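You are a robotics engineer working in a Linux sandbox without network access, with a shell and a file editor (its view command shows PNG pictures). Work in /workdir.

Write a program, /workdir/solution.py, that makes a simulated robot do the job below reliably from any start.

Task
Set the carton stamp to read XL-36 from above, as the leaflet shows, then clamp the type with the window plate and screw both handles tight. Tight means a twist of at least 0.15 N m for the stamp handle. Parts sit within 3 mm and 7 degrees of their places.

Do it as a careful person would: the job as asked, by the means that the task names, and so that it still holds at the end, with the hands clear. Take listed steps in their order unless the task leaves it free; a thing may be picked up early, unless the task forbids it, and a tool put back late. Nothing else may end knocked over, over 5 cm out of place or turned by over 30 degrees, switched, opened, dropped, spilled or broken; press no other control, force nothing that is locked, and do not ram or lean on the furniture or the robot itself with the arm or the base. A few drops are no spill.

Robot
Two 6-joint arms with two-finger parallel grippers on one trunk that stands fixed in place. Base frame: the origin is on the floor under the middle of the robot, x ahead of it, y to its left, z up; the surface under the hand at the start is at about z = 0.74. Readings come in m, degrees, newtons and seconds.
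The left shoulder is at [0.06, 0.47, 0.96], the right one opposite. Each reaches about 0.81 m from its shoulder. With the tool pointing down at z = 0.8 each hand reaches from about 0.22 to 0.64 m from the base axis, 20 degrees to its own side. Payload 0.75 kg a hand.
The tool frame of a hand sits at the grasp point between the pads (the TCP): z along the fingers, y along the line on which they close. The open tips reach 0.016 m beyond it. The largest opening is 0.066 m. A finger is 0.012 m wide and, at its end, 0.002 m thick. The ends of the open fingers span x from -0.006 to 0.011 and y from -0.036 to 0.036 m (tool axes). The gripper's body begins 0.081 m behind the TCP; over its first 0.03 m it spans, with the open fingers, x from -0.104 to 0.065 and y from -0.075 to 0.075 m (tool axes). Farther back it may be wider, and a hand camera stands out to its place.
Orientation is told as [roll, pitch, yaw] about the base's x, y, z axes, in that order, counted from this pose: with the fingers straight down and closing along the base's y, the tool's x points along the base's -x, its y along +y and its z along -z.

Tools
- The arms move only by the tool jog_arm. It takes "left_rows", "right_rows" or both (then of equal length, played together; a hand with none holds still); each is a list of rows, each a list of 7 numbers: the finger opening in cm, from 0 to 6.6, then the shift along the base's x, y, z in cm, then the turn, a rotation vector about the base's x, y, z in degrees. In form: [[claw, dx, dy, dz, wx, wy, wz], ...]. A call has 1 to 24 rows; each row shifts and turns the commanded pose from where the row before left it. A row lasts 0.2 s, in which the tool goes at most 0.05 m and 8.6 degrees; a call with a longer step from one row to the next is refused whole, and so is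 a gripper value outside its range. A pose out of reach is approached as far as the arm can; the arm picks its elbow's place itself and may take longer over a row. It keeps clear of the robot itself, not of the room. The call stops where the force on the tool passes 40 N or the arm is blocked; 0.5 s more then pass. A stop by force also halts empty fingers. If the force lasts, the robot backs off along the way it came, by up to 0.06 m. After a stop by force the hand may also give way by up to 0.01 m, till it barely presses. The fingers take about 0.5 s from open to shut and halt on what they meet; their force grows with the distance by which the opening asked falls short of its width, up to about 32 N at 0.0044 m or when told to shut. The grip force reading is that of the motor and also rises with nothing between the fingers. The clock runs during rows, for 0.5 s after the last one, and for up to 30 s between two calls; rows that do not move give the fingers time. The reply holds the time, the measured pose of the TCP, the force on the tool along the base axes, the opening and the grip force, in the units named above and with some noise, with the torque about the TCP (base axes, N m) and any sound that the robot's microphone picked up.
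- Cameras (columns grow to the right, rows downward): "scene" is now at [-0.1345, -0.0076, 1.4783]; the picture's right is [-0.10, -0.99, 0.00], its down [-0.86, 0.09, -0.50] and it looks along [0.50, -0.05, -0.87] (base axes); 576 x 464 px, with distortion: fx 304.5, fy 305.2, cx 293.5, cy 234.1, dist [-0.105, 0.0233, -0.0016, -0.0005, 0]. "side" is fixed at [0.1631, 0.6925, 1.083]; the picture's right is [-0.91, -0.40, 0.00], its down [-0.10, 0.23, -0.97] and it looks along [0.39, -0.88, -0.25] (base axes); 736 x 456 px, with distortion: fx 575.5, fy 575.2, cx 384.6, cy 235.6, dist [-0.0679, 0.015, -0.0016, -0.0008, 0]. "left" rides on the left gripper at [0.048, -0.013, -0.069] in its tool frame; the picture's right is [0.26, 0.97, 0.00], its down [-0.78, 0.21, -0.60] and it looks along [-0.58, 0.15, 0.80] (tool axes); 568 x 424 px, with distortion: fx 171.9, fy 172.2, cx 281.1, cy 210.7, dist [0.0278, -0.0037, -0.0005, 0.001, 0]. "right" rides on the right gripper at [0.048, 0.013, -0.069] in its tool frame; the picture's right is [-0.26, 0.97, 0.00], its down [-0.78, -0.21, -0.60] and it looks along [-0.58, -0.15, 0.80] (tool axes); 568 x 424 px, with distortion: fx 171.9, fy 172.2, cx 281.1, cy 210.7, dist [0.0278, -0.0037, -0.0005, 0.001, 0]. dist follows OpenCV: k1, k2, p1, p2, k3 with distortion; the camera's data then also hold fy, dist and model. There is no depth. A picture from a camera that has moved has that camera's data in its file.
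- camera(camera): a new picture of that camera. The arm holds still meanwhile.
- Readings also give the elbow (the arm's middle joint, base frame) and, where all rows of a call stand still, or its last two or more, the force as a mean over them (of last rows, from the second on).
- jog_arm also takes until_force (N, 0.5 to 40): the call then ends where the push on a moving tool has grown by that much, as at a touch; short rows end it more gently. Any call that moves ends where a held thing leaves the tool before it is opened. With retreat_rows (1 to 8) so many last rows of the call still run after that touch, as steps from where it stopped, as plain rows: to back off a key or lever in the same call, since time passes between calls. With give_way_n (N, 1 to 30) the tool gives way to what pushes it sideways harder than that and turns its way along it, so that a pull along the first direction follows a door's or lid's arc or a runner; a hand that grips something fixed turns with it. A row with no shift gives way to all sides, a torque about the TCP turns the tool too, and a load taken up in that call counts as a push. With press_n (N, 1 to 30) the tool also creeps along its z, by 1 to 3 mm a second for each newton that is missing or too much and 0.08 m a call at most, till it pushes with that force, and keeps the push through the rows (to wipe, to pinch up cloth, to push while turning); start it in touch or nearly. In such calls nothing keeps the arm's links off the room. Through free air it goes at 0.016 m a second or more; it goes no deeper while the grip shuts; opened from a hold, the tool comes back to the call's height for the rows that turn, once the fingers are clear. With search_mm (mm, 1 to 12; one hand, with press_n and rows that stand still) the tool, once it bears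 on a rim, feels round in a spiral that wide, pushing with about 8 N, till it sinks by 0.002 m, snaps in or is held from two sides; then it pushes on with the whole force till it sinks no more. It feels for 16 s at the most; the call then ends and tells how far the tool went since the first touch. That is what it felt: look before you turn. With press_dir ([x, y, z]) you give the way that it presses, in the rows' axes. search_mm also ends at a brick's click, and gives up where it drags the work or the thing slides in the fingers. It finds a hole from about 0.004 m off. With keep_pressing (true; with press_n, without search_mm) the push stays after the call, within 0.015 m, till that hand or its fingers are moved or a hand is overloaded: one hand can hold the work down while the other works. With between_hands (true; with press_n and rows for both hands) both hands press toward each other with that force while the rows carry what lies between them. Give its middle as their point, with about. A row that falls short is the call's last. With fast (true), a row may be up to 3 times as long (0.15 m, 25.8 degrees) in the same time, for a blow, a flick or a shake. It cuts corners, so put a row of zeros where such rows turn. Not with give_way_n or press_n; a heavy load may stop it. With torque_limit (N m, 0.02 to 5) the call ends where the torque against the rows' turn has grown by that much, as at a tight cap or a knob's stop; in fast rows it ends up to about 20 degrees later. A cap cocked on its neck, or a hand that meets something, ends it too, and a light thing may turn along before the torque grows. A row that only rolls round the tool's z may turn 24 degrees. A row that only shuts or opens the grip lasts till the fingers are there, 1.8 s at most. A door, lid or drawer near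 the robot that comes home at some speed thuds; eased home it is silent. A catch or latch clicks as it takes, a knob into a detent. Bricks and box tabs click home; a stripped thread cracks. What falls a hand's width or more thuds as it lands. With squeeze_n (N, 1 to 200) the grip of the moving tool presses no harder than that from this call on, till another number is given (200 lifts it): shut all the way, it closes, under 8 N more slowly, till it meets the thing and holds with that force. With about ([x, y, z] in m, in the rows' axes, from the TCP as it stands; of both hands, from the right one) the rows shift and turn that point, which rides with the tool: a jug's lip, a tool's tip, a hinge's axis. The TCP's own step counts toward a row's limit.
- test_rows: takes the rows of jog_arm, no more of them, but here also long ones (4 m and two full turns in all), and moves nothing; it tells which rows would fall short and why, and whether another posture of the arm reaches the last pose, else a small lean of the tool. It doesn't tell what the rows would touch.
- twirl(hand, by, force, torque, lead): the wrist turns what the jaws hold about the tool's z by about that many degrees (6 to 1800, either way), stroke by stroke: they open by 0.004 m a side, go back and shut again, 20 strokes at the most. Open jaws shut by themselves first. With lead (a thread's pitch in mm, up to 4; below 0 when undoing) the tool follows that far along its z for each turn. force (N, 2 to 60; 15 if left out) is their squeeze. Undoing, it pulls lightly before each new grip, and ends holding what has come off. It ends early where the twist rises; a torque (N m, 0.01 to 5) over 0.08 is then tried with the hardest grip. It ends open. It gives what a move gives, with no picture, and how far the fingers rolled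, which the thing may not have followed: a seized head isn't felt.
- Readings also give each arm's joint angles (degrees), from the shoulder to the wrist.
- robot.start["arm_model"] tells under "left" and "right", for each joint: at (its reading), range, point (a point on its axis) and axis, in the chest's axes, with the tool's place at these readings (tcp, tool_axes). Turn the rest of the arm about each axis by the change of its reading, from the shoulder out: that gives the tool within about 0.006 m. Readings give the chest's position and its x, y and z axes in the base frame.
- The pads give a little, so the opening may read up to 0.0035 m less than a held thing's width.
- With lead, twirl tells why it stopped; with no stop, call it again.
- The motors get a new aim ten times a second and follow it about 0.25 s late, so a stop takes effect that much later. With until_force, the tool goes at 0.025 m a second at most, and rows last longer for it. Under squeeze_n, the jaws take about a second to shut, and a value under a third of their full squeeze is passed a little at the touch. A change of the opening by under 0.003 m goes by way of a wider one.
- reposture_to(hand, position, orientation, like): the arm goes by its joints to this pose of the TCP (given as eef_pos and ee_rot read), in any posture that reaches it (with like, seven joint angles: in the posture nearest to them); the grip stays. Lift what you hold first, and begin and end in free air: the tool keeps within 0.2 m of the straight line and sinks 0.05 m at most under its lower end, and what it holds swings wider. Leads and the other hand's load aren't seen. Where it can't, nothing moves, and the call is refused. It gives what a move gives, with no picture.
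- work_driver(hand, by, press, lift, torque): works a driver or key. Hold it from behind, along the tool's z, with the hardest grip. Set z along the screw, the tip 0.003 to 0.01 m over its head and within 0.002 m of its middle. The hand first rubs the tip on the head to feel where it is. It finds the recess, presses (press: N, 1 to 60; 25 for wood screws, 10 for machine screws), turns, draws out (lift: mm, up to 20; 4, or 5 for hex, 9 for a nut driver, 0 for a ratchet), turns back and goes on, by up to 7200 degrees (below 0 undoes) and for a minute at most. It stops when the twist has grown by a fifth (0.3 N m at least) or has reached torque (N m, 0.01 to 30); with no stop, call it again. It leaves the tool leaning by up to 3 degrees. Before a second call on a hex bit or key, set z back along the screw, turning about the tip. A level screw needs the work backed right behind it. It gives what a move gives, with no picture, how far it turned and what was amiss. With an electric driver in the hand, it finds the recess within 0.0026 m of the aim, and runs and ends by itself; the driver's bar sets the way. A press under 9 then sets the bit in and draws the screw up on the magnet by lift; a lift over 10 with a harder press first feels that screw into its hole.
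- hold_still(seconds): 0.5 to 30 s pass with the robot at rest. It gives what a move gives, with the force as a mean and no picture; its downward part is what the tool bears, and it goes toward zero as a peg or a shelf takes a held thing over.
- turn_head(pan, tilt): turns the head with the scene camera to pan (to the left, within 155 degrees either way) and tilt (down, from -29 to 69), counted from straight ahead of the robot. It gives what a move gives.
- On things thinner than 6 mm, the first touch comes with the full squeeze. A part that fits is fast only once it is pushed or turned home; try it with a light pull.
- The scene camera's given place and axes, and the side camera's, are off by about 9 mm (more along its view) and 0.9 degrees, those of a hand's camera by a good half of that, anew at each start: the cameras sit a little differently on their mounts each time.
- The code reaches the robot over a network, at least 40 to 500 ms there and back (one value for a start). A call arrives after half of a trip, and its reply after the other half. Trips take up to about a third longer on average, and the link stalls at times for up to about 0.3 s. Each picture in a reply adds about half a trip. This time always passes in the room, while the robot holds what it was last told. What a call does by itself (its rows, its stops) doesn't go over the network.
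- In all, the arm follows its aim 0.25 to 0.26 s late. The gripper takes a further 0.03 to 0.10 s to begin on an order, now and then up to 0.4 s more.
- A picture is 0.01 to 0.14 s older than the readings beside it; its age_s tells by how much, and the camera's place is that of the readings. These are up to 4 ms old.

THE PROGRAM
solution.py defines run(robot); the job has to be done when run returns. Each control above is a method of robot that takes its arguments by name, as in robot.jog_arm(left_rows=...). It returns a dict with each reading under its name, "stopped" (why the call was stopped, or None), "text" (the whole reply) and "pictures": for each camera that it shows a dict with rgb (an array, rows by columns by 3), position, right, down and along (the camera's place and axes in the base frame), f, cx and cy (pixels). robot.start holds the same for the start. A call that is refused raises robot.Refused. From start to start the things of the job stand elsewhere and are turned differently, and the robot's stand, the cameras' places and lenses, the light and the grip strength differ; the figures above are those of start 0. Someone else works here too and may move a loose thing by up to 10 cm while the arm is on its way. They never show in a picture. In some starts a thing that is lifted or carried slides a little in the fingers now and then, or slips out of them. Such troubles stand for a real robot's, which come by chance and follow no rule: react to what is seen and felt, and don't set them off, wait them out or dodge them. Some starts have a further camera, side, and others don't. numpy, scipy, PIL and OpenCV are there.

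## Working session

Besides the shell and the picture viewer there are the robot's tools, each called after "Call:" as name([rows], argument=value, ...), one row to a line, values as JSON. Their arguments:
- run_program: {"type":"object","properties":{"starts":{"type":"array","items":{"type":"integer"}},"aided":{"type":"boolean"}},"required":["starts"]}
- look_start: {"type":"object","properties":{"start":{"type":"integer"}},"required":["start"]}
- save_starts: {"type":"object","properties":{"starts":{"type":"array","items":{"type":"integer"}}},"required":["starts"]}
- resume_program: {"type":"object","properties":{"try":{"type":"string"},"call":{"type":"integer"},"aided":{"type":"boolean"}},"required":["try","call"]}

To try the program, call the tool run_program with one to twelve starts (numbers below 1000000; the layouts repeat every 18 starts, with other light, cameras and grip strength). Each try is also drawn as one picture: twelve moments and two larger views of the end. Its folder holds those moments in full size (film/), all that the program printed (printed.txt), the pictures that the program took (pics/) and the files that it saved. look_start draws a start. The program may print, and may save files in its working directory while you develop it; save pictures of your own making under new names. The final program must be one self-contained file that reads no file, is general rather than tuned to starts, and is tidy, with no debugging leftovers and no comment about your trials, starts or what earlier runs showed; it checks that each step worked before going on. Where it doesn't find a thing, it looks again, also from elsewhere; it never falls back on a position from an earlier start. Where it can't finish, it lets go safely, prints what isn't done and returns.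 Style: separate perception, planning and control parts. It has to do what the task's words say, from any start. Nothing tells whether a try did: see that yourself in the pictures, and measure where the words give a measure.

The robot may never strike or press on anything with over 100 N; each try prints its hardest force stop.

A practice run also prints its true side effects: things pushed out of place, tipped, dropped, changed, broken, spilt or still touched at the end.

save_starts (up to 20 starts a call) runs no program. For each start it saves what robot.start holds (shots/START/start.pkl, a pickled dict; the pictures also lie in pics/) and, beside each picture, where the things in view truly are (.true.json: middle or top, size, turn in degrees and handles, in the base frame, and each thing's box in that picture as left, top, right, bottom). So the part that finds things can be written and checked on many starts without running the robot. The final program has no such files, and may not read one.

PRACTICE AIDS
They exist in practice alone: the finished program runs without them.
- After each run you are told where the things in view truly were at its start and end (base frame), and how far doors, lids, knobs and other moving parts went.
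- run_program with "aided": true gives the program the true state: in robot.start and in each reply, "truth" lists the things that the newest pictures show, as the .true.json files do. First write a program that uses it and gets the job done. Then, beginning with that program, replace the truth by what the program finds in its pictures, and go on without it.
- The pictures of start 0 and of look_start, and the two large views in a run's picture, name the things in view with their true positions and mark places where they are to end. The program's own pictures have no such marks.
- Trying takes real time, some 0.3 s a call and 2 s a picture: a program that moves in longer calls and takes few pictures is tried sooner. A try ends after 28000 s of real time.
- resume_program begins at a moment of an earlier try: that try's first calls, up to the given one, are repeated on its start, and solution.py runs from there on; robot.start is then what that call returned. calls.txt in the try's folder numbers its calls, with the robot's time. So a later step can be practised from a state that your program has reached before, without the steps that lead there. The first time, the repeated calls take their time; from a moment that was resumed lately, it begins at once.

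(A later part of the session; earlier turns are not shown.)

```bash
cd /workdir; cat src/d_parts.py
```

```text
# ======================================================================================
# Perception: finding the parts
# ======================================================================================

NEAR = 0.2
FIRM_SEAT = spreads((1, 0.7, 1), (1, 1.3, 1))


class Part:
    """A loose part as last seen; its range is the distance from which that was.

    It is askew if it leans on another thing or lies on top of one.
    """

    def __init__(self, shape, pose, seen_from=np.inf, askew=False):
        self.shape, self.pose, self.range, self.askew = shape, pose, seen_from, askew
        self.inspected = self.visited = False

    @property
    def centre(self):
        return carry(self.pose, self.shape.centre)

    @property
    def pieces(self):
        return [carry(self.pose, piece) for piece in self.shape.pieces]

    def lies_at(self, pose, slack):
        """Whether it is within the slack of a pose, or of one that looks the same."""
        misses = carry(pose @ spin(Z, self.shape.turns), self.shape.corners) - carry(self.pose, self.shape.corners)
        return np.linalg.norm(misses, axis=-1).max(1).min() < slack

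    @property
    def stands(self):
        return self.pose[2, 2] > np.cos(12 * DEG) and not self.askew


def screens_of(parts, margin=0.0):
    """The solids with which these parts hide what is behind them."""
    return np.concatenate([NO_SOLIDS] + [placed(part.shape.solids, part.pose, margin) for part in parts])


def backdrop(tones, mask, blur):
    """The prevailing colour round each pixel among those of the mask."""
    size = tones.shape[1::-1]
    small = (size[0] // 4, size[1] // 4)
    tones = cv2.resize(tones, small, interpolation=cv2.INTER_AREA)
    mask = cv2.resize(mask.astype(np.float32), small, interpolation=cv2.INTER_AREA) > 0.99
    level = np.median(tones[mask], axis=0) if mask.any() else np.zeros(3)
    for tolerance in (0.4, 0.2, 0.15):
        miss = tones - level
        oddness = (miss.mean(-1) / tolerance) ** 2 + (3 * (miss[..., 0] - miss[..., 2]) / tolerance) ** 2
        weights = (mask / (1 + oddness) ** 2).astype(np.float32)
        level = level + (cv2.GaussianBlur((miss * weights[..., None]).astype(np.float32), (0, 0), blur / 4)
                         / (cv2.GaussianBlur(weights, (0, 0), blur / 4)[..., None] + 0.01))
    return cv2.resize(level.astype(np.float32), size)


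class Evidence:
    """How much each spot of a view looks like a type, a handle or the plate, from -1 to 1.

    The maps belong to a camera in the same place that looks straight down. Colours are judged
    against the board or the table round them; spots that show known things count 0.
    """

    SIZE, FOCAL = 640, 160

    def __init__(self, view, landmarks, known):
        self.view, self.landmarks = view, landmarks
        self.screens = np.concatenate([landmarks.solids, screens_of(known)])
        self.props = self.screens[1:]
        self.plan = View({"rgb": np.zeros((self.SIZE, self.SIZE, 3)), "f": self.FOCAL, "cx": self.SIZE / 2,
                          "cy": self.SIZE / 2, "position": view.eye, "right": -Y, "down": -X, "along": -Z})
        rows, columns = (self.SIZE / 2 - np.mgrid[:self.SIZE, :self.SIZE]) / self.FOCAL
        floor = view.eye + view.eye[2] * np.dstack([rows, columns, 0 * rows - 1])
        self.plan.free = (view.shows(floor) & BOARD.near(floor)).astype(np.uint8)
        self.plan.free[[0, -1]] = self.plan.free[:, [0, -1]] = 0
        hidden = BOARD.lookalikes + [carry(landmarks.frame, FRAME.mouth)]
        for piece in hidden + [piece for part in known for piece in part.pieces]:
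            self.plan.paint(self.plan.free, self.plan.local(piece), 2)
        tones = np.log(cv2.GaussianBlur(sample(view.image, view.project(floor)), (0, 0), 0.7) + 3)
        on_board, blur = BOARD.covers(floor), self.FOCAL * 0.04 / max(view.eye[2], 0.1)
        contrast = tones - sum(mask[..., None] * backdrop(tones, mask * self.plan.free, blur)
                               for mask in (on_board, ~on_board))
        red, green, blue = np.moveaxis(contrast, -1, 0)
        light = contrast.mean(-1)
        unlike_frame = (np.where(on_board, 0.8, 0.55) - blue + red) / 0.12
        ramps = {"dark": [(-light - 0.3) / 0.15, unlike_frame,
                          (blue - red - np.where(on_board, 0.11, 0.08)) / 0.06 + (-light - 0.8).clip(0) / 0.12],
                 "orange": [(red - blue - np.where(on_board, 0.1, 0.3)) / 0.06,
                            (red - green - np.where(on_board, 0.035, 0.1)) / 0.025],
                 "grey": [np.where(on_board, blue - red - 0.11, light - 0.25) / 0.06, (light + 0.5) / 0.1,
                          unlike_frame]}
        red_rubber = (red - 2 * green + blue - 0.42) / 0.15
        ramps["dark"] = [np.maximum(ramp, red_rubber) for ramp in ramps["dark"]]
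        ramps["orange"].append(-red_rubber)
        self.maps = {colour: (np.min(ramp, 0).clip(-1, 1) * self.plan.free).astype(np.float32)
                     for colour, ramp in ramps.items()}
        for piece in BOARD.wooden:
            self.plan.paint(self.maps["orange"], self.plan.local(piece), 2)
        self.patches = {colour: image.clip(0) for colour, image in self.maps.items()}

    def _pixels(self, points):
        offsets = points - self.plan.eye
        return self.SIZE / 2 + self.FOCAL * offsets[..., 1::-1] / np.minimum(offsets[..., 2:], -0.02)

    def _scale(self, point):
        """Pixels to a metre at the height of the point."""
        return self.FOCAL / max(self.plan.eye[2] - point[2], 0.02)

    def _stamp(self, shape, pose):
        """The look of a part, 1 on its body and -1 on its sign, and the pixel of its middle."""
        outlines = [self._pixels(carry(pose, piece)) for piece in shape.seen_pieces]
        corner = np.floor(np.vstack(outlines).min(0)) - 1
        size = (np.vstack(outlines).max(0) - corner).astype(int) + 3
        fine = np.full(2 * size[::-1], 100, np.uint8)

        def fixed(pixels):
            return (16 * (2 * (pixels - corner) + 0.5)).astype(np.int32)

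        for outline in outlines:
            cv2.fillConvexPoly(fine, cv2.convexHull(fixed(outline)), 200, shift=4)
        top = carry(pose, TYPE_TOP * Z)
        if shape.strokes and unit(self.plan.eye - top) @ pose[:3, 2] > 0.15:
            thickness = 2 * shape.STROKE * self._scale(top) * np.sqrt((self.plan.eye - top) @ pose[:3, 2]
                                                                      / (self.plan.eye - top)[2])
            cv2.polylines(fine, [fixed(self._pixels(carry(pose, stroke))) for stroke in shape.strokes],
                          False, 0, max(1, round(thickness - 1)), shift=4)
        stamp = cv2.resize(fine, tuple(size), interpolation=cv2.INTER_AREA).astype(np.float32) / 100 - 1
        return stamp, corner + (size - 1) / 2

    def _slide(self, shape, pose, reach):
        """The best agreement that a level shift within the reach gives, and the shifted pose."""
        stamp, middle = self._stamp(shape, pose)
        centre = carry(pose, shape.centre)
        steps = round(reach * self._scale(centre))
        window = cv2.getRectSubPix(self.maps[shape.colour], tuple(np.add(stamp.shape[::-1], 2 * steps)), tuple(middle))
        _, agreement, _, (column, row) = cv2.minMaxLoc(cv2.matchTemplate(window, stamp, cv2.TM_CCORR))
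        return agreement, shift(np.array([steps - row, steps - column, 0]) / self._scale(centre)) @ pose

    def _sinking(self, shape, pose):
        """How deep a part in this pose would lie in what supports it; negative if it floats."""
        points = carry(pose, shape.skin)
        points -= 2.5 * MM * unit((points - carry(pose, shape.centre)) * (1, 1, 0))
        return (self.landmarks.support(points) - points[:, 2]).max()

    def rate(self, shape, pose):
        """The agreement with a part, the same as a share, and the share of the part that is in sight."""
        stamp, middle = self._stamp(shape, pose)
        colours = cv2.getRectSubPix(self.maps[shape.colour], stamp.shape[::-1], tuple(middle))
        agreement, seen = (stamp * colours).sum(), abs(stamp)[colours != 0].sum()
        return agreement, agreement / (seen + 1), seen / (abs(stamp).sum() + 1)

    def erase(self, part):
        """Leaves the spots of a part out from now on; others may lean on it."""
        self.props = np.concatenate([self.props, screens_of([part])])
        for piece in part.pieces:
            for image in (*self.maps.values(), *self.patches.values()):
                self.plan.paint(image, self.plan.local(piece), 3)

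    def pass_over(self, colour, spot):
        """Leaves a spot out of the search for further patches."""
        cv2.circle(self.patches[colour], self._pixels(spot).astype(int), round(16 * MM * self._scale(spot)), 0, -1)

    def blob(self, colour):
        """The place of the largest patch of a colour that is left; or None."""
        height = 0.012
        scale = self._scale(height * Z)
        filled = cv2.morphologyEx(self.patches[colour], cv2.MORPH_CLOSE, np.ones((1 + round(6 * MM * scale),) * 2))
        _, strength, _, pixel = cv2.minMaxLoc(cv2.GaussianBlur(filled, (0, 0), 7 * MM * scale))
        return self.plan.on_level(pixel, height)[0] if strength > 0.4 else None

    def _propped(self, shape, pose):
        """Whether a part in this pose would touch another thing and lie neither in it nor in the ground."""
        points = carry(pose, shape.skin)
        return abs(distances(self.props, points).min()) < 4 * MM and (points[:, 2] - BOARD.ground(points)).min() > -4 * MM

    def confirm(self, shape, pose, askew):
        """The merit of a part that rests near this pose, and the part; 0 and None if it is not there."""
        spread = spreads(5, 8) if askew else spreads((4, 4, 0.3), (0.3, 0.3, 8))
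        fit = Fit(shape, pose, [self.view], spread, (4, 3, 2, 1.5) if askew else (3, 2, 1.5), self.screens,
                  carry(pose, shape.centre))
        agreement, share, in_sight = self.rate(shape, fit.pose)
        borne = self._propped(shape, fit.pose) if askew else abs(self._sinking(shape, fit.pose)) < 3 * MM
        if not (share > 0.3 and in_sight > 0.3 and fit.share > (0.6 if shape is PLATE or askew else 0.42) and borne):
            return 0, None
        distance = np.linalg.norm(self.view.eye - carry(fit.pose, shape.centre))
        return agreement * fit.share ** 2, Part(shape, fit.pose, distance, askew)

    def _resting(self, shapes, standing, spot, reach):
        """The likeliest (shape, pose) pairs for a part that rests level on a spot."""
        guesses = []
        for level in np.unique(self.landmarks.support(spot + np.mgrid[-4:5, -4:5, 0:1].reshape(3, -1).T * reach / 4)):
            foot = self.plan.on_level(self._pixels(spot), level + 0.012)[0] - 0.012 * Z
            for shape in shapes:
                for rest, yaws in zip(shape.rests[:1 if shape in standing else None], shape.yaws):
                    agreement, pose = max((self._slide(shape, shift(foot) @ spin(Z, yaw) @ rest, reach)
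                                           for yaw in yaws), key=SCORE)
                    if self._sinking(shape, pose) > -3 * MM:
                        guesses.append((agreement, shape, pose))
        most = max([guess[0] for guess in guesses], default=0)
        return [(shape, pose) for agreement, shape, pose in guesses if agreement > 0.4 * most > 0]

    def _leaning(self, shapes, spot, reach):
        """The likeliest (shape, pose) pairs for a part that may be turned in any way on a spot."""
        middle = shift(self.plan.on_level(self._pixels(spot), 22 * MM)[0])
        guesses = [max((self._slide(shape, middle @ spin(Z, yaw) @ leaning, reach) + (shape,) for yaw in yaws),
                       key=SCORE)
                   for shape in shapes for leaning in shape.leanings for yaws in np.arange(24).reshape(2, 12) * 15 * DEG]
        ways = np.vstack([np.r_[2 * MM * unit(self.view.eye - spot), 0 * Z], np.eye(6)[3:] * DEG])
        for agreement, pose, shape in sorted(guesses, key=SCORE)[-40:]:
            for size, way in itertools.product((5, -5, 2.5, -2.5), ways):
                trial = self._slide(shape, nudge(pose, size * way, carry(pose, shape.centre)), 4 * MM)
                agreement, pose = max((agreement, pose), trial, key=SCORE)
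            yield shape, pose

    def recognise(self, shapes, standing, spot, upset):
        """The part that explains a patch best, or None.

        The standing shapes are not tried lying; the others are tried askew too if things have been upset.
        """
        reach = 80 * MM if PLATE in shapes else 16 * MM
        finds = [self.confirm(shape, pose, False) for shape, pose in self._resting(shapes, standing, spot, reach)]
        merit, part = max(finds, key=SCORE, default=(0, None))
        if upset and np.linalg.norm(self.view.eye - spot) < 1.3 * NEAR and distances(self.props, spot).min() < reach + 20 * MM:
            finds = [self.confirm(shape, pose, True)
                     for shape, pose in self._leaning([shape for shape in shapes if shape not in standing], spot, reach)]
            _, part = max([(1.4 * merit, part)] + finds, key=SCORE)
        return part


def find_held(shape, last, seat, pads, view, screens):
    """The fit of a part between the pads, or None, and whether it has slid from its seat there."""
    axes = np.kron(np.eye(2), pads[:3, :3])

    def best_of(poses, spread):
        doubt = axes @ np.diag(spread ** 2) @ axes.T
        return max((Fit(Unglared(shape), pose, [view], doubt, (4, 3, 2, 1.5), screens, pads[:3, 3], seat)
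                    for pose in poses), key=lambda fit: fit.merit)

    def moved(xs, zs, turns):
        return [nudge(seat, axes @ (spreads(1, 1) * (x, 0, z, 0, turn, 0)), pads[:3, 3])
                for x, z, turn in itertools.product(xs, zs, turns)]

    still = best_of([last], FIRM_SEAT)
    if still.share < 0.85:
        still = best_of([still.pose] + moved((-2, 0, 2), (-2, 2), (-3, 3)), FIRM_SEAT)
    best = still
    for poses, spread in ((moved([0], range(4, 25, 4), [0]), FIRM_SEAT + spreads((0, 0, 15), 0)),
                          (moved((-5, 0, 5), (-2, 4, 10), (-14, 0, 14)), spreads((5, 1, 8), (4, 12, 6)))):
        if best.share < 0.75:
            fit = best_of(poses, spread)
            far = np.linalg.norm(gap(fit.pose, seat, pads[:3, 3]) / spreads(6, 5)) > 1
            best = fit if far and fit.share > 0.75 and fit.merit > best.merit + 15 else best
    trace("held", shape.name, "%.2f/%d %.2f/%d" % (still.share, still.matched, best.share, best.matched), axes.T @ gap(best.pose, seat, pads[:3, 3]) / spreads(1, 1), best is not still)
    return best if best.share > 0.5 else None, best is not still


def find_seated(part, view, screens):
    """The fit of a part that was put at its pose in the stamp; or None."""
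    fits = [Fit(Unglared(part.shape), shift(step * Y) @ part.pose, [view], spreads((1, 3, 1), 1.2),
                (4, 3, 2, 1.5), screens, part.centre, part.pose) for step in (0,) + both(3 * MM)]
    best = max(fits, key=lambda fit: fit.merit)
    trace("seated", part.shape.name, "%.2f/%d" % (best.share, best.matched), gap(best.pose, part.pose, part.centre) / spreads(1, 1))
    return best if best.share > 0.55 and best.matched > 12 else None


class Site:
    """What is known of the frame, of the parts that sit in it and of those that are loose.

    Its upsets count the mishaps of the present step: after one, parts may lie askew, and after
    several the frame may have been nudged. It also wanders under the strokes that turn the handles.
    """

    def __init__(self, board):
        self.room = np.concatenate([BOARD.surroundings, placed(ROOM, invert(board))])
        self.landmarks = Landmarks(np.eye(4))
        self.loose, self.seated = [], []
        self.upsets, self.wanders = 0, False

    @property
    def frame(self):
        return self.landmarks.frame

    def solids(self, without=None):
        return np.concatenate([self.room, self.landmarks.solids] + [
            placed(part.shape.bulk, part.pose) for part in self.loose + self.seated if part is not without])

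    def screens(self, parts):
        return np.concatenate([self.landmarks.solids, screens_of(parts)])

    def move_frame(self, pose):
        """Takes the frame, with all that sits in it, to be at this pose on the board."""
        motion, self.landmarks = levelled(pose) @ invert(self.frame), Landmarks(levelled(pose))
        for part in self.seated:
            part.pose = motion @ part.pose

    def seat(self, part):
        """Counts a loose part as one that sits in the stamp."""
        self.loose.remove(part)
        self.seated.append(part)

    def handle_on(self, stud):
        """The handle on the stud with this y in the frame; or None."""
        return next((part for part in self.seated if part.shape is HANDLE
                     and carry(invert(self.frame), part.centre)[1] * stud > 0), None)

    def way_home(self, stud):
        """The step that undoes the wandering of the stud with this y in the frame."""
        return stud * Y - carry(self.frame, stud * Y)

    def push_frame(self, spot, step):
        """Takes the frame to have been pushed at a spot by a step, with its other end trailing."""
        lever = 1.5 * (spot - self.frame[:3, 3]) * (1, 1, 0)
        self.move_frame(nudge(self.frame, np.r_[step, np.cross(lever, step) / (lever @ lever)], spot))

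    def track_frame(self, view, held):
        """Follows the frame where a view shows that it has moved; slight moves count if there is cause."""
        wary = self.upsets > 1 or self.wanders
        riders = {part: (Unglared(part.shape), invert(self.frame) @ part.pose) for part in self.seated}
        handles = [part for part in riders if part.shape is HANDLE and part.inspected]
        stamp = Assembly([(FRAME, np.eye(4))] + [riders[part] for part in handles],
                         [riders[part] for part in riders if part not in handles])
        screens = np.concatenate([BOARD.solids, screens_of(self.loose + held, HALO)])

        def best_from(poses, doubt=3.0, reaches=(4, 3, 2, 1.5)):
            spread = spreads((doubt, doubt, 0.1), (0.05, 0.05, 0.7 * doubt))
            return max((Fit(stamp, pose, [view], spread, reaches, screens) for pose in poses),
                       key=lambda fit: fit.merit)

        still = best_from([self.frame], 0.02, (1.5,))
        if still.share > (0.93 if wary else 0.5) or still.expected < 22:
            return
        fit = best_from([self.frame])
        if fit.share < 0.7:
            guesses = [nudge(self.frame, times * step) for step in np.diag(spreads(3, 2.5))[[0, 5]]
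                       for times in (1, -1, 2.5, -2.5)]
            fit = best_from([fit.pose, spot_frame(view, both(0.28), both(0.33), 0)] + guesses)
        slid = best_from([fit.pose @ shift(step * MM * Y) for step in (-17, -10, -4, 4, 10, 17)])
        fit = slid if slid.merit > fit.merit + 20 else fit
        trace("frame", "%.2f/%d %.2f/%d" % (still.share, still.matched, fit.share, fit.matched), gap(fit.pose, self.frame)[[0, 1, 5]] / (MM, MM, DEG))
        moved = abs(gap(fit.pose, self.frame) / spreads(3, 2)).max()
        plain = wary and fit.share > 0.88 and moved < 1
        sound = plain or (fit.share > 0.62 and fit.matched > 55 and (wary or moved > 2.5))
        if sound and fit.merit > max(still.merit, 0) + (12 if plain else 20) + 0.05 * fit.expected:
            self.move_frame(fit.pose)

    def update(self, view, held=()):
        """Checks the loose parts that a view shows and adds those that are new in it."""
        evidence = Evidence(view, self.landmarks, self.seated + list(held))
        doubtful = []
        for part in sorted(self.loose, key=lambda part: np.linalg.norm(part.centre - view.eye)):
            distance, in_sight = np.linalg.norm(part.centre - view.eye), evidence.rate(part.shape, part.pose)[2]
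            if in_sight > 0.3 and distance < max(1.3 * part.range, 0.3):
                _, seen = evidence.confirm(part.shape, part.pose, part.askew)
                if not seen or (distance < 0.8 * part.range > 0.8 * NEAR):
                    doubtful.append((part, in_sight))
                    continue
                if distance < max(1.3 * part.range, NEAR):
                    part.pose, part.range = seen.pose, min(part.range, distance)
            evidence.erase(part)
        found = self._discover(evidence, [part for part, _ in doubtful])
        for part, in_sight in doubtful:
            replaced = any(np.linalg.norm(new.centre - part.centre) < 14 * MM for new in found)
            _, share, left = evidence.rate(part.shape, part.pose)
            if replaced or (share < 0 and left > 0.25) or any(new.shape is part.shape is PLATE for new in found):
                self.loose.remove(part)
        self.loose += found

    def _discover(self, evidence, doubtful):
        sure = [part for part in self.loose + self.seated if part not in doubtful]
        standing = SPARES + [part.shape for part in sure if part.stands and part.inspected and part.shape in TYPES]
        found = []
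        for shapes in (TYPES + SPARES, [HANDLE], [PLATE]):
            spots = [part.centre for part in doubtful if part.shape in shapes]
            for _ in range(0 if any(part.shape is PLATE is shapes[0] for part in sure) else 8):
                spot = spots.pop(0) if spots else evidence.blob(shapes[0].colour)
                if spot is None:
                    break
                part = evidence.recognise(shapes, standing, spot, self.upsets > 0)
                if part and all(np.linalg.norm(part.centre - other.centre) > 11 * MM for other in sure + found):
                    found.append(part)
                    evidence.erase(part)
                evidence.pass_over(shapes[0].colour, spot)
        return found
```

```bash
cd /workdir; cat src/f_planner.py src/g_control.py
```

```text
# ======================================================================================
# Planning: grasps, regrasps and turning strokes
# ======================================================================================

STEEPEST_TILT = 63 * DEG
SLIGHT_SKEW, STEEPEST_SKEW = 4 * DEG, 52 * DEG
STEADY_ELBOW = 42 * DEG
FINGER_ROOM = 10 * MM
SLEWS = np.array([0, 10, -10, 20, -20, 30, -30, 40, -40, 55, -55, 70, -70, 85, -85]) * DEG


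class Move:
    """One pick and place. The grasp is the tool's pose in the frame of the part."""

    def __init__(self, arm, grasp, width, source, target, square, final):
        self.arm, self.grasp, self.width = arm, grasp, width
        self.source, self.target, self.square, self.final = source, target, square, final


def grasps_of(shape):
    """Tool poses all round each grip of a shape, in its frame, and the grip that each belongs to."""
    grasps, grips, angles = [], [], np.arange(0, 360, 5) * DEG
    for grip, sign in itertools.product(shape.grips, (1, -1)):
        across, square = np.roll(grip.axis, -1), np.eye(4)
        square[:3, :3] = np.c_[across, sign * grip.axis, np.cross(across, sign * grip.axis)]
        grasps.append(shift(grip.point) @ spin(grip.axis, angles) @ square @ shift(grip.overreach * Z - Hand.TIP))
        grips += [grip] * len(angles)
    return np.concatenate(grasps), grips


def tightness(room):
    return np.where(room > 0.3 * MM, 2 * (1 - np.minimum(room / (8 * MM), 1)) ** 2, np.inf)


def ground_room(hand, tools):
    """How far the hand keeps above the board and the table."""
    extremes = carry(tools, hand.skin(0)[hand.extremes] * (1, 0, 1))
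    return (extremes[..., 2] - BOARD.ground(extremes) - hand.margins[hand.extremes]).min(-1)


def reach_costs(arm, poses, grasps, skew=SLIGHT_SKEW):
    """How awkward each grasp is for an arm with the part in each pose; infinite if it can't be."""
    ups = poses[:, 2, :3]
    usable = (ups @ grasps[:, :3, 2].T < -np.cos(STEEPEST_TILT)) & (abs(ups @ grasps[:, :3, 1].T) < np.sin(skew))
    rows, columns = np.nonzero(usable)
    tools = poses[rows] @ grasps[columns]
    tilts = np.arccos(np.clip(-tools[:, 2, 2], -1, 1))
    costs = np.full(usable.shape, np.inf)
    costs[rows, columns] = (4 * strain(arm.calibration.joints(tools)) + tightness(ground_room(arm.hand, tools))
                            + (tilts / (48 * DEG)) ** 3 + 4.3 * abs(tools[:, 2, 1]))
    return costs


def crowding(arm, solids, tool, opening):
    """The cost of having the hand this close to the solids, beyond that of the ground's nearness."""
    room = clearance(solids, carry(tool, arm.hand.skin(opening)), arm.hand.margins, 8 * MM)
    return max(tightness(room) - min(tightness(ground_room(arm.hand, tool)), 2), 0)


def blindness(shape, lowness):
    """The cost of a poor view of a held part: a type shows its sign from above, a handle its foot from the side.

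    The lowness is the sine of the hand's tilt towards its camera.
    """
    if shape is HANDLE:
        return np.where(lowness > 0.2, 5 * np.maximum(0.45 - lowness, 0), np.inf)
    return 1.5 * (lowness > 0) * (shape is not PLATE)


def span(part, tool):
    """How far the fingers must be apart to pass a part."""
    return 2 * abs(carry(invert(tool) @ part.pose, part.shape.corners)[:, 1]).max()


def resting_places(part, others, turns):
    """Poses with each of the turns, at all yaws, on the free spots in front of the stamp."""
    spots = np.mgrid[-0.26:-0.05:0.038, -0.24:0.3:0.045, 0:1].reshape(3, -1).T
    spots[:, 2] = BOARD.ground(spots)
    rim = spin(Z, np.arange(12) * 30 * DEG)[:, :3, 0] * part.shape.berth
    berth = np.vstack([0 * Z, rim / 3, rim / 1.5, rim]) + 5 * MM * Z
    poses = np.array([spin(Z, yaw) @ part.shape.resting(turn, 0 * Z)
                      for turn in turns for yaw in np.arange(0, 360, 15) * DEG])
    berths, places = np.array([carry(turn_of(levelled(pose)), berth) for pose in poses]), []
    for spot in spots:
        points = spot + berths
        room = distances(nearby(others, points.reshape(-1, 3), 4 * MM), points).min((1, 2), initial=np.inf)
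        places.append(shift(spot) @ poses[(BOARD.ground(points) == spot[2]).all(1) & (room > 4 * MM)])
    return np.concatenate(places)


class Transfer:
    """Finds the cheapest chain of picks and places that takes a part to its goal.

    Without a goal the part is just put somewhere else. A type or a handle goes to its goal only from standing.
    """

    def __init__(self, arms, site, part, goal, avoided=()):
        self.arms, self.part, self.others = arms, part, site.solids(without=part)
        shape = part.shape
        self.grasps, self.grips = grasps_of(shape)
        if part.stands and shape is HANDLE:
            sources, slews = part.pose @ spin(Z, shape.turns), 0 * shape.turns
        else:
            slews = SLEWS[:1 if shape is PLATE else None]
            sources = [nudge(part.pose, np.r_[0 * Z, slew * Z], part.centre) for slew in slews]
        turns = [np.eye(4)] if part.stands else [np.eye(4), turn_of(part.pose)]
        if part.pose[2, 2] < -0.5:
            turns[1:] = shape.rests[1:3]
        stops = resting_places(part, self.others, turns)
        goals = np.zeros((0, 4, 4)) if goal is None else goal @ spin(Z, shape.turns)
        self.poses = np.concatenate([sources, stops, goals])
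        self.kinds = np.repeat(["source", "stop", "goal"], [len(sources), len(stops), len(goals)])
        self.ready = self.poses[:, 2, 2] > np.cos(12 * DEG)
        self.ready[:len(sources)] = (part.stands or shape is PLATE) & (slews == 0)
        loose = part.askew & ((self.kinds == "source") | ~self.ready)
        skews = np.where(loose, STEEPEST_SKEW, SLIGHT_SKEW)[:, None]
        self.costs = np.hstack([reach_costs(arm, self.poses, self.grasps, skews) for arm in arms])
        self.costs += np.tile([grip.weakness for grip in self.grips], len(arms))
        self.costs[:len(sources)] += abs(slews[:, None]) / (4 * DEG)
        for arm, tool in avoided:
            miss = self.poses[:len(sources), None, :3, :3] @ self.grasps[:, :3, :3] - tool[:3, :3]
            self.costs[:len(sources)] += 4 * np.hstack([(other is arm) & (np.linalg.norm(miss, axis=(2, 3)) < 0.4)
                                                        for other in arms])
        places = self.poses[:, :3, 3]
        away = np.linalg.norm(places - part.centre, axis=1)
        if goal is None:
            self.ends = np.where((self.kinds == "stop") & (away > 0.08), 4 * away, np.inf)
        else:
            self.ends = np.where(self.kinds == "goal", 0, np.inf)
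            lowness = -(goals[:, None, 2, :3] @ self.grasps[:, :3, 0].T)[:, 0]
            self.costs[self.kinds == "goal"] += np.tile(blindness(shape, lowness), len(arms))
            away += np.linalg.norm(places - goal[:3, 3], axis=1)
        self.tolls = np.where(self.kinds == "stop", 3 + 4 * away, np.where(self.kinds == "goal", 0, np.inf))
        self.checked = np.zeros(self.costs.shape, bool)

    def _chain(self):
        """The (pose, action, next pose) steps that are cheapest by the costs known so far."""
        remaining, ready, stages = self.ends, self.ready.astype(int), []
        for _ in range(1 if np.isfinite(self.ends[self.kinds == "stop"]).any() else 4):
            arrivals = self.costs + (remaining + self.tolls)[:, None]
            targets = np.array([arrivals[self.kinds != "goal"].argmin(0), arrivals.argmin(0)])
            totals = self.costs + arrivals[targets, np.arange(targets.shape[1])][ready]
            stages.append((totals.argmin(1), targets))
            remaining = np.minimum(totals.min(1), self.ends)
        pose = remaining[self.kinds == "source"].argmin()
        chain = []
        while np.isfinite(remaining[pose]) and not np.isfinite(self.ends[pose]):
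            actions, targets = stages.pop()
            chain.append((pose, actions[pose], targets[ready[pose], actions[pose]]))
            pose = chain[-1][2]
        return chain

    def _check(self, pose, action):
        arm, index = self.arms[action // len(self.grasps)], action % len(self.grasps)
        tool, width = self.poses[pose] @ self.grasps[index], self.grips[index].width
        solids, spanned = self.others, width
        if self.part.shape is PLATE:
            solids = np.concatenate([solids, placed(PLATE.bulk, self.poses[pose])])
        elif self.kinds[pose] == "source":
            spanned = span(self.part, tool)
        self.costs[pose, action] += crowding(arm, solids, tool, spanned + FINGER_ROOM)
        if self.kinds[pose] == "goal":
            self.costs[pose, action] += min(crowding(arm, self.others, tool, width - 3 * MM), 6)
        self.checked[pose, action] = True

    def first_move(self):
        """The first move of the cheapest chain that is clear of everything; or None."""
        for _ in range(300):
            chain = self._chain()
            if not chain:
                return None
            touched = [(pose, action) for source, action, target in chain for pose in (source, target)]
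            if all(self.checked[entry] for entry in touched):
                source, action, target = chain[0]
                index = action % len(self.grasps)
                self.found = chain  # dev
                return Move(self.arms[action // len(self.grasps)], self.grasps[index], self.grips[index].width,
                            self.poses[source], self.poses[target], self.ready[source], self.kinds[target] == "goal")
            for pose in {pose for pose, _ in touched}:
                for action in np.flatnonzero(np.isfinite(self.costs[pose]) & ~self.checked[pose]):
                    self._check(pose, action)
        return None


def plan_move(arms, site, part, goal, avoided):
    """The part to move next and its move: towards the goal, or else a neighbour out of the way."""
    neighbours = sorted((other for other in site.loose if other is not part and other.shape not in SPARES
                         and np.linalg.norm(other.centre - part.centre) < 0.08),
                        key=lambda other: np.linalg.norm(other.centre - part.centre))
    for moved, place in [(part, goal)] + [(other, None) for other in neighbours]:
        move = Transfer(arms, site, moved, place, avoided).first_move()
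        if move:
            return moved, move
    part.inspected = part.visited = False
    raise Trouble(f"the {part.shape.name} is out of reach")


def plan_put_down(arm, site, part, grasp, width):
    """A free place where a held part can be set down, standing if that can be; or None."""
    others = site.solids()
    poses = resting_places(part, others, part.shape.rests)
    if not len(poses):
        return None
    costs = (reach_costs(arm, poses, grasp[None], 20 * DEG)[:, 0] + 3 * (poses[:, 2, 2] < 0.9)
             + 4 * np.linalg.norm(poses[:, :3, 3] - part.centre, axis=1))
    for index in np.argsort(costs)[:200]:
        if costs[index] + crowding(arm, others, poses[index] @ grasp, width + FINGER_ROOM) < np.inf:
            return poses[index]
    return None


def plan_stroke(arms, site, handle):
    """The arm, the first grasp and the angle of the longest easy clockwise stroke on a handle."""
    others, turns = site.solids(without=handle), spin(Z, -np.arange(144) * 5 * DEG)
    grasps = grasps_of(HANDLE)[0]
    grasps = grasps[grasps[:, 2, 2] < -np.cos(41 * DEG)]
    strokes = []
    for arm in arms:
        for grasp, costs in zip(grasps, reach_costs(arm, handle.pose @ turns, grasps).T):
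            tools = handle.pose @ turns @ grasp
            joints = arm.calibration.joints(tools)
            easy = [cost < 2.2 and elbow > STEADY_ELBOW and crowding(arm, others, tool, WIDEST_OPENING) < 0.5
                    for cost, elbow, tool in zip(costs[:72], joints[:, 2], tools)] * 2
            smooth = abs(np.diff(joints, axis=0)).max(1) < 13 * DEG
            first = 0
            for last in range(143):
                if not easy[last]:
                    first = last + 1
                elif not (smooth[last] and easy[last + 1]):
                    strokes.append((min(last - first, 50) * (2 - grasp[2, 2]) - costs[first:last + 1].mean(),
                                    arm, turns[first:last + 1] @ grasp))
                    first = last + 1
    _, arm, stroke = max(strokes, key=lambda stroke: stroke[0], default=(0, None, ()))
    if len(stroke) < 7:
        raise Trouble("a handle cannot be turned")
    return arm, stroke[0], (len(stroke) - 1) * 5 * DEG


def plan_push(arms, site, spot, step):
    """The arm and the tool pose in which shut fingers touch the frame near a spot, to push it by a step."""
    azimuths, tilts, rolls, asides = np.array(list(itertools.product(
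        np.arange(0, 360, 15) * DEG, np.arange(20, 61, 10) * DEG, np.arange(0, 360, 30) * DEG,
        (0,) + both(8 * MM)))).T
    tools, way = leaning(azimuths, tilts, rolls), unit(step)
    tools[:, :3, 3] = spot + np.outer(asides, np.cross(Z, way)) - tools[:, :3, :3] @ Hand.TIP
    joints = np.array([arm.calibration.joints(tools) for arm in arms])
    costs = (4 * strain(joints) + 3 * (joints[..., 2] < STEADY_ELBOW) + (tilts / (48 * DEG)) ** 3
             + abs(asides) / (16 * MM) - 2 * tools[:, :3, 2] @ way)
    frame, stamp = placed(FRAME.solids, site.frame), screens_of(site.seated)
    fixed = np.concatenate([site.room, BOARD.solids, screens_of(site.loose)])
    for owner, index in sorted(np.argwhere(costs < 4), key=lambda choice: costs[tuple(choice)]):
        hand = arms[owner].hand
        skin = carry(tools[index], hand.skin(0))
        depths = distances(frame, skin[hand.margins < 2 * MM] - np.arange(0, 14, 0.5)[:, None, None] * MM * way)
        back = -0.5 * MM * (depths.min((1, 2)) < 0).sum() * way
        if (clearance(stamp, skin + back, hand.margins) > MM and clearance(frame, skin + back) > -0.5 * MM
                and all(clearance(fixed, skin + back + reach, hand.margins) > MM for reach in (step, -5 * MM * way))):
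            return arms[owner], shift(back) @ tools[index]
    raise Trouble("there is no room to push the stamp")
# ======================================================================================
# Control: the soft arms
# ======================================================================================

class Arm:
    """Moves one arm, making up for the sag and the friction of its joints."""

    SAG = np.array([0, 0.15, 0.15, 0.55, 0.55, 0]) * DEG
    FRICTION = np.array([0.06, 0.15, 0.34, 0.12, 0.12, 0.1]) * DEG
    FRICTION_PER_LOAD = np.array([0, 0.085, 0, 0, 0, 0]) * DEG
    EASE = np.array([1, 0.65, 0.7, 1, 1, 1])
    ROLL_FRICTION = 0.05
    ROWS_PER_CALL = 24
    FULL_SQUEEZE = 200
    LONGEST_LEAD = 35 * MM

    def __init__(self, robot, name):
        self.robot, self.name = robot, name
        sign = 1 if name == "right" else -1
        self.chain, self.hand = Chain(sign), Hand(sign)
        start = robot.start
        self.shoulder = shift(np.round(start["chest position"], 3) + start["arm_model"][name]["point"][1])
        self.mount = invert(self._tool_read(start)) @ View(start["pictures"][name]).stated
        self.calibration = self.command = None
        self.lean, self.bias, self.adrift = np.zeros(6), np.zeros(6), False
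        self.aperture = WIDEST_OPENING
        self._read(start)

    def _tool_read(self, reply):
        tool = shift(reply[f"{self.name}_eef_pos"])
        tool[:3, :3] = Rotation.from_euler("xyz", reply[f"{self.name}_ee_rot"], degrees=True).as_matrix()
        return tool @ DOWN

    def _read(self, reply):
        joints = np.delete(reply[f"{self.name}_joint angles"], 2) * DEG
        miss = reply[f"{self.name}_eef_pos"] - (self.shoulder @ self.chain.tool(joints))[:3, 3]
        self.joints = joints + np.linalg.pinv(self.chain.jacobian(joints, np.zeros(3))[:3], 0.05) @ miss
        self.opening = reply[f"{self.name}_width"]
        self.reply = reply

    @property
    def tool(self):
        return self.calibration.tool(self.joints)

    def _friction(self, joints):
        return self.FRICTION + self.FRICTION_PER_LOAD * abs(self.chain.loads(joints))

    def _aim(self, joints, lean):
        """The command, in the base frame, under which the joints come to rest at these angles."""
        aim = joints + self.bias - self.SAG * self.chain.loads(joints) + lean * self._friction(joints)
        return self.shoulder @ self.chain.tool(aim)

    def reposture(self, joints):
        """Goes to the posture in free air; afterwards the command is known again."""
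        self.bias, self.lean, self.adrift = np.zeros(6), np.zeros(6), False
        self.command = self._aim(joints, self.lean)
        orientation = Rotation.from_matrix((self.command @ DOWN)[:3, :3]).as_euler("xyz", degrees=True)
        self._read(self.robot.reposture_to(
            hand=self.name, position=self.command[:3, 3].tolist(), orientation=orientation.tolist(),
            like=np.insert(joints / DEG, 2, 0).tolist()))

    def _send(self, aims, **options):
        """Takes the command through the aims, a row each; tells why it stopped early, if so."""
        rows = []
        for aim in aims:
            step = gap(aim, self.command) / spreads(10, 1)
            count = 1 + int(max(np.linalg.norm(step[:3]) / 4.9, np.linalg.norm(step[3:]) / 8.5))
            rows += [[100 * self.aperture] + (step / count).tolist()] * count
            self.command = aim
        for first in range(0, len(rows), self.ROWS_PER_CALL):
            self._read(self.robot.jog_arm(
                **{f"{self.name}_rows": rows[first:first + self.ROWS_PER_CALL]}, **options))
            if self.reply["stopped"]:
                self.command, self.adrift = self._aim(self.joints, 0 * self.lean), True
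                return self.reply["stopped"]
        return None

    def go(self, postures, free=True):
        """Goes through the postures, a row each. In free air it learns from what is left over."""
        motions = np.diff(np.vstack([self.joints, postures]), axis=0)
        leans = []
        for motion in motions:
            self.lean = np.where(abs(motion) > 0.005 * DEG, np.sign(motion), self.lean)
            leans.append(self.lean)
        self.lean = np.clip(self.lean, -self.EASE, self.EASE)
        stopped = self._send(self._aim(np.vstack([self.joints, postures, postures[-1], postures[-1]]),
                                       np.array([leans[0]] + leans + [leans[-1], self.lean])))
        if stopped:
            raise Trouble(f"the {self.name} arm stopped: {stopped}")
        if free:
            self.bias = np.clip(self.bias + 0.7 * (postures[-1] - self.joints), -2 * DEG, 2 * DEG)

    def relax(self):
        """Stops pressing on whatever the hand touches."""
        self.lean = np.zeros(6)
        self.go(self.joints[None], free=False)

    def glide(self, goal, speed=0.1, free=True):
        """Goes to the goal in a straight line."""
        self.go(paced(self.chain, straight(self, self.tool, goal), speed), free)

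    def travel(self, path, speed=0.2):
        """Goes along a path that ends in free air."""
        self.bias *= 0.5
        self.go(paced(self.chain, path, speed))
        if self.adrift:
            self.reposture(path[-1])

    def settle(self, goal, point, spread, rounds=8):
        """Creeps up on the goal until the pose at a point of the tool is about within the spread.

        The stiffer joints move only when that is worth their uncertainty.
        """
        for tolerance in 1.15 ** np.arange(rounds):
            miss = gap(goal, self.tool, carry(self.tool, point)) / spread
            if abs(miss).max() <= tolerance:
                return
            slope = self.calibration.jacobian(self.joints, point) / spread[:, None]
            if abs(np.linalg.lstsq(slope, miss, rcond=1e-6)[0]).max() > 8 * DEG:
                raise Trouble(f"the {self.name} hand does not get to its place")
            options = []
            for used in itertools.product((0, 1), repeat=3):
                step = np.linalg.lstsq(slope * (used + (1, 1, 1)), miss, rcond=1e-6)[0] * (used + (1, 1, 1))
                doubt = (step != 0) * (0.03 * DEG + 0.25 * self._friction(self.joints) * (step * self.lean <= 0))
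                options.append((((slope @ step - miss) ** 2).sum() + ((slope * doubt) ** 2).sum(), tuple(step)))
            self.go((self.joints + min(options)[1])[None])

    def push(self, goal):
        """Takes the fingertips to a goal against a resistance: the command leads them ever more until they follow."""
        lead = np.zeros(3)
        onward = unit(gap(goal, self.tool, carry(self.tool, Hand.TIP))[:3] * (1, 1, 0))
        for _ in range(30):
            self.go(self.calibration.joints(shift(lead) @ goal)[None], free=False)
            miss = carry(goal, Hand.TIP) - carry(self.tool, Hand.TIP)
            trace("push", lead / MM, miss / MM)
            lead = lead + unit(miss) * np.clip(0.8 * np.linalg.norm(miss), MM, 2.5 * MM)
            if miss @ onward < 0.4 * MM or np.linalg.norm(lead) > self.LONGEST_LEAD:
                break
        self.relax()

    def grip(self, aperture, squeeze=FULL_SQUEEZE):
        """Opens or shuts the fingers with the arm at rest."""
        self.aperture = aperture
        self._send([self.command], squeeze_n=squeeze)

    def twist(self, before):
        """The clockwise twist about the vertical that the hand gives, having come from a posture."""
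        roll = -self._tool_read(self.reply)[:3, 2] @ self.reply[f"{self.name}_torque"]
        rolled = np.clip(self.chain.sign * (self.joints - before)[5] / DEG, -1, 1)
        return (roll - self.ROLL_FRICTION * rolled) / -self.tool[2, 2]

    def picture(self):
        """A view from the hand's camera with the fingers marked; the joints are read from it."""
        view = View(self.robot.camera(camera=self.name)["pictures"][self.name])
        tool = invert(self.shoulder) @ view.stated @ invert(self.mount)
        miss = gap(tool, self.chain.tool(self.joints))
        self.joints = self.joints + np.linalg.pinv(self.chain.jacobian(self.joints, np.zeros(3)), 0.02) @ miss
        return view


class Hold:
    """A part between the fingers of a hand.

    Its seat is the grasp as the fingers set it when they shut, or as its last slip left it.
    """

    PADS = np.array([4, 0, 9]) * MM

    def __init__(self, arm, shape, grasp, shut, width):
        """The fingers were meant to shut in the one grasp and did so in the other; they centre the part."""
        self.arm, self.shape, self.width = arm, shape, width
        across = gap(invert(grasp) @ shut, np.eye(4), self.PADS) * (1, 0, 1, 0, 1, 0)
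        self.grasp = self.seat = grasp @ nudge(np.eye(4), across, self.PADS)
        self.seen = self.slid = False

    @property
    def part(self):
        return Part(self.shape, self.arm.tool @ invert(self.grasp))

    @property
    def firm(self):
        return self.arm.opening > 0.6 * min(self.width, TYPES[2].width)

    def measure(self, view, screens):
        """Finds out from a view of the hand's camera how the part sits, if it is seen."""
        tool = view.pose @ invert(self.arm.calibration.mount)
        fit, slid = find_held(self.shape, self.part.pose, tool @ invert(self.seat), tool @ shift(self.PADS),
                              view, screens)
        self.seen = fit is not None
        if fit:
            self.grasp = invert(fit.pose) @ self.arm.tool
        if slid:
            self.seat, self.slid = invert(fit.pose) @ tool, True

    def move(self, pose, speed=0.04, free=True):
        self.arm.glide(pose @ self.grasp, speed, free)

    def settle(self, pose, spread, rounds=8):
        """Brings the origin of the part to the pose, as exactly as the joints allow."""
        self.arm.settle(pose @ self.grasp, invert(self.grasp)[:3, 3], spread, rounds)
```

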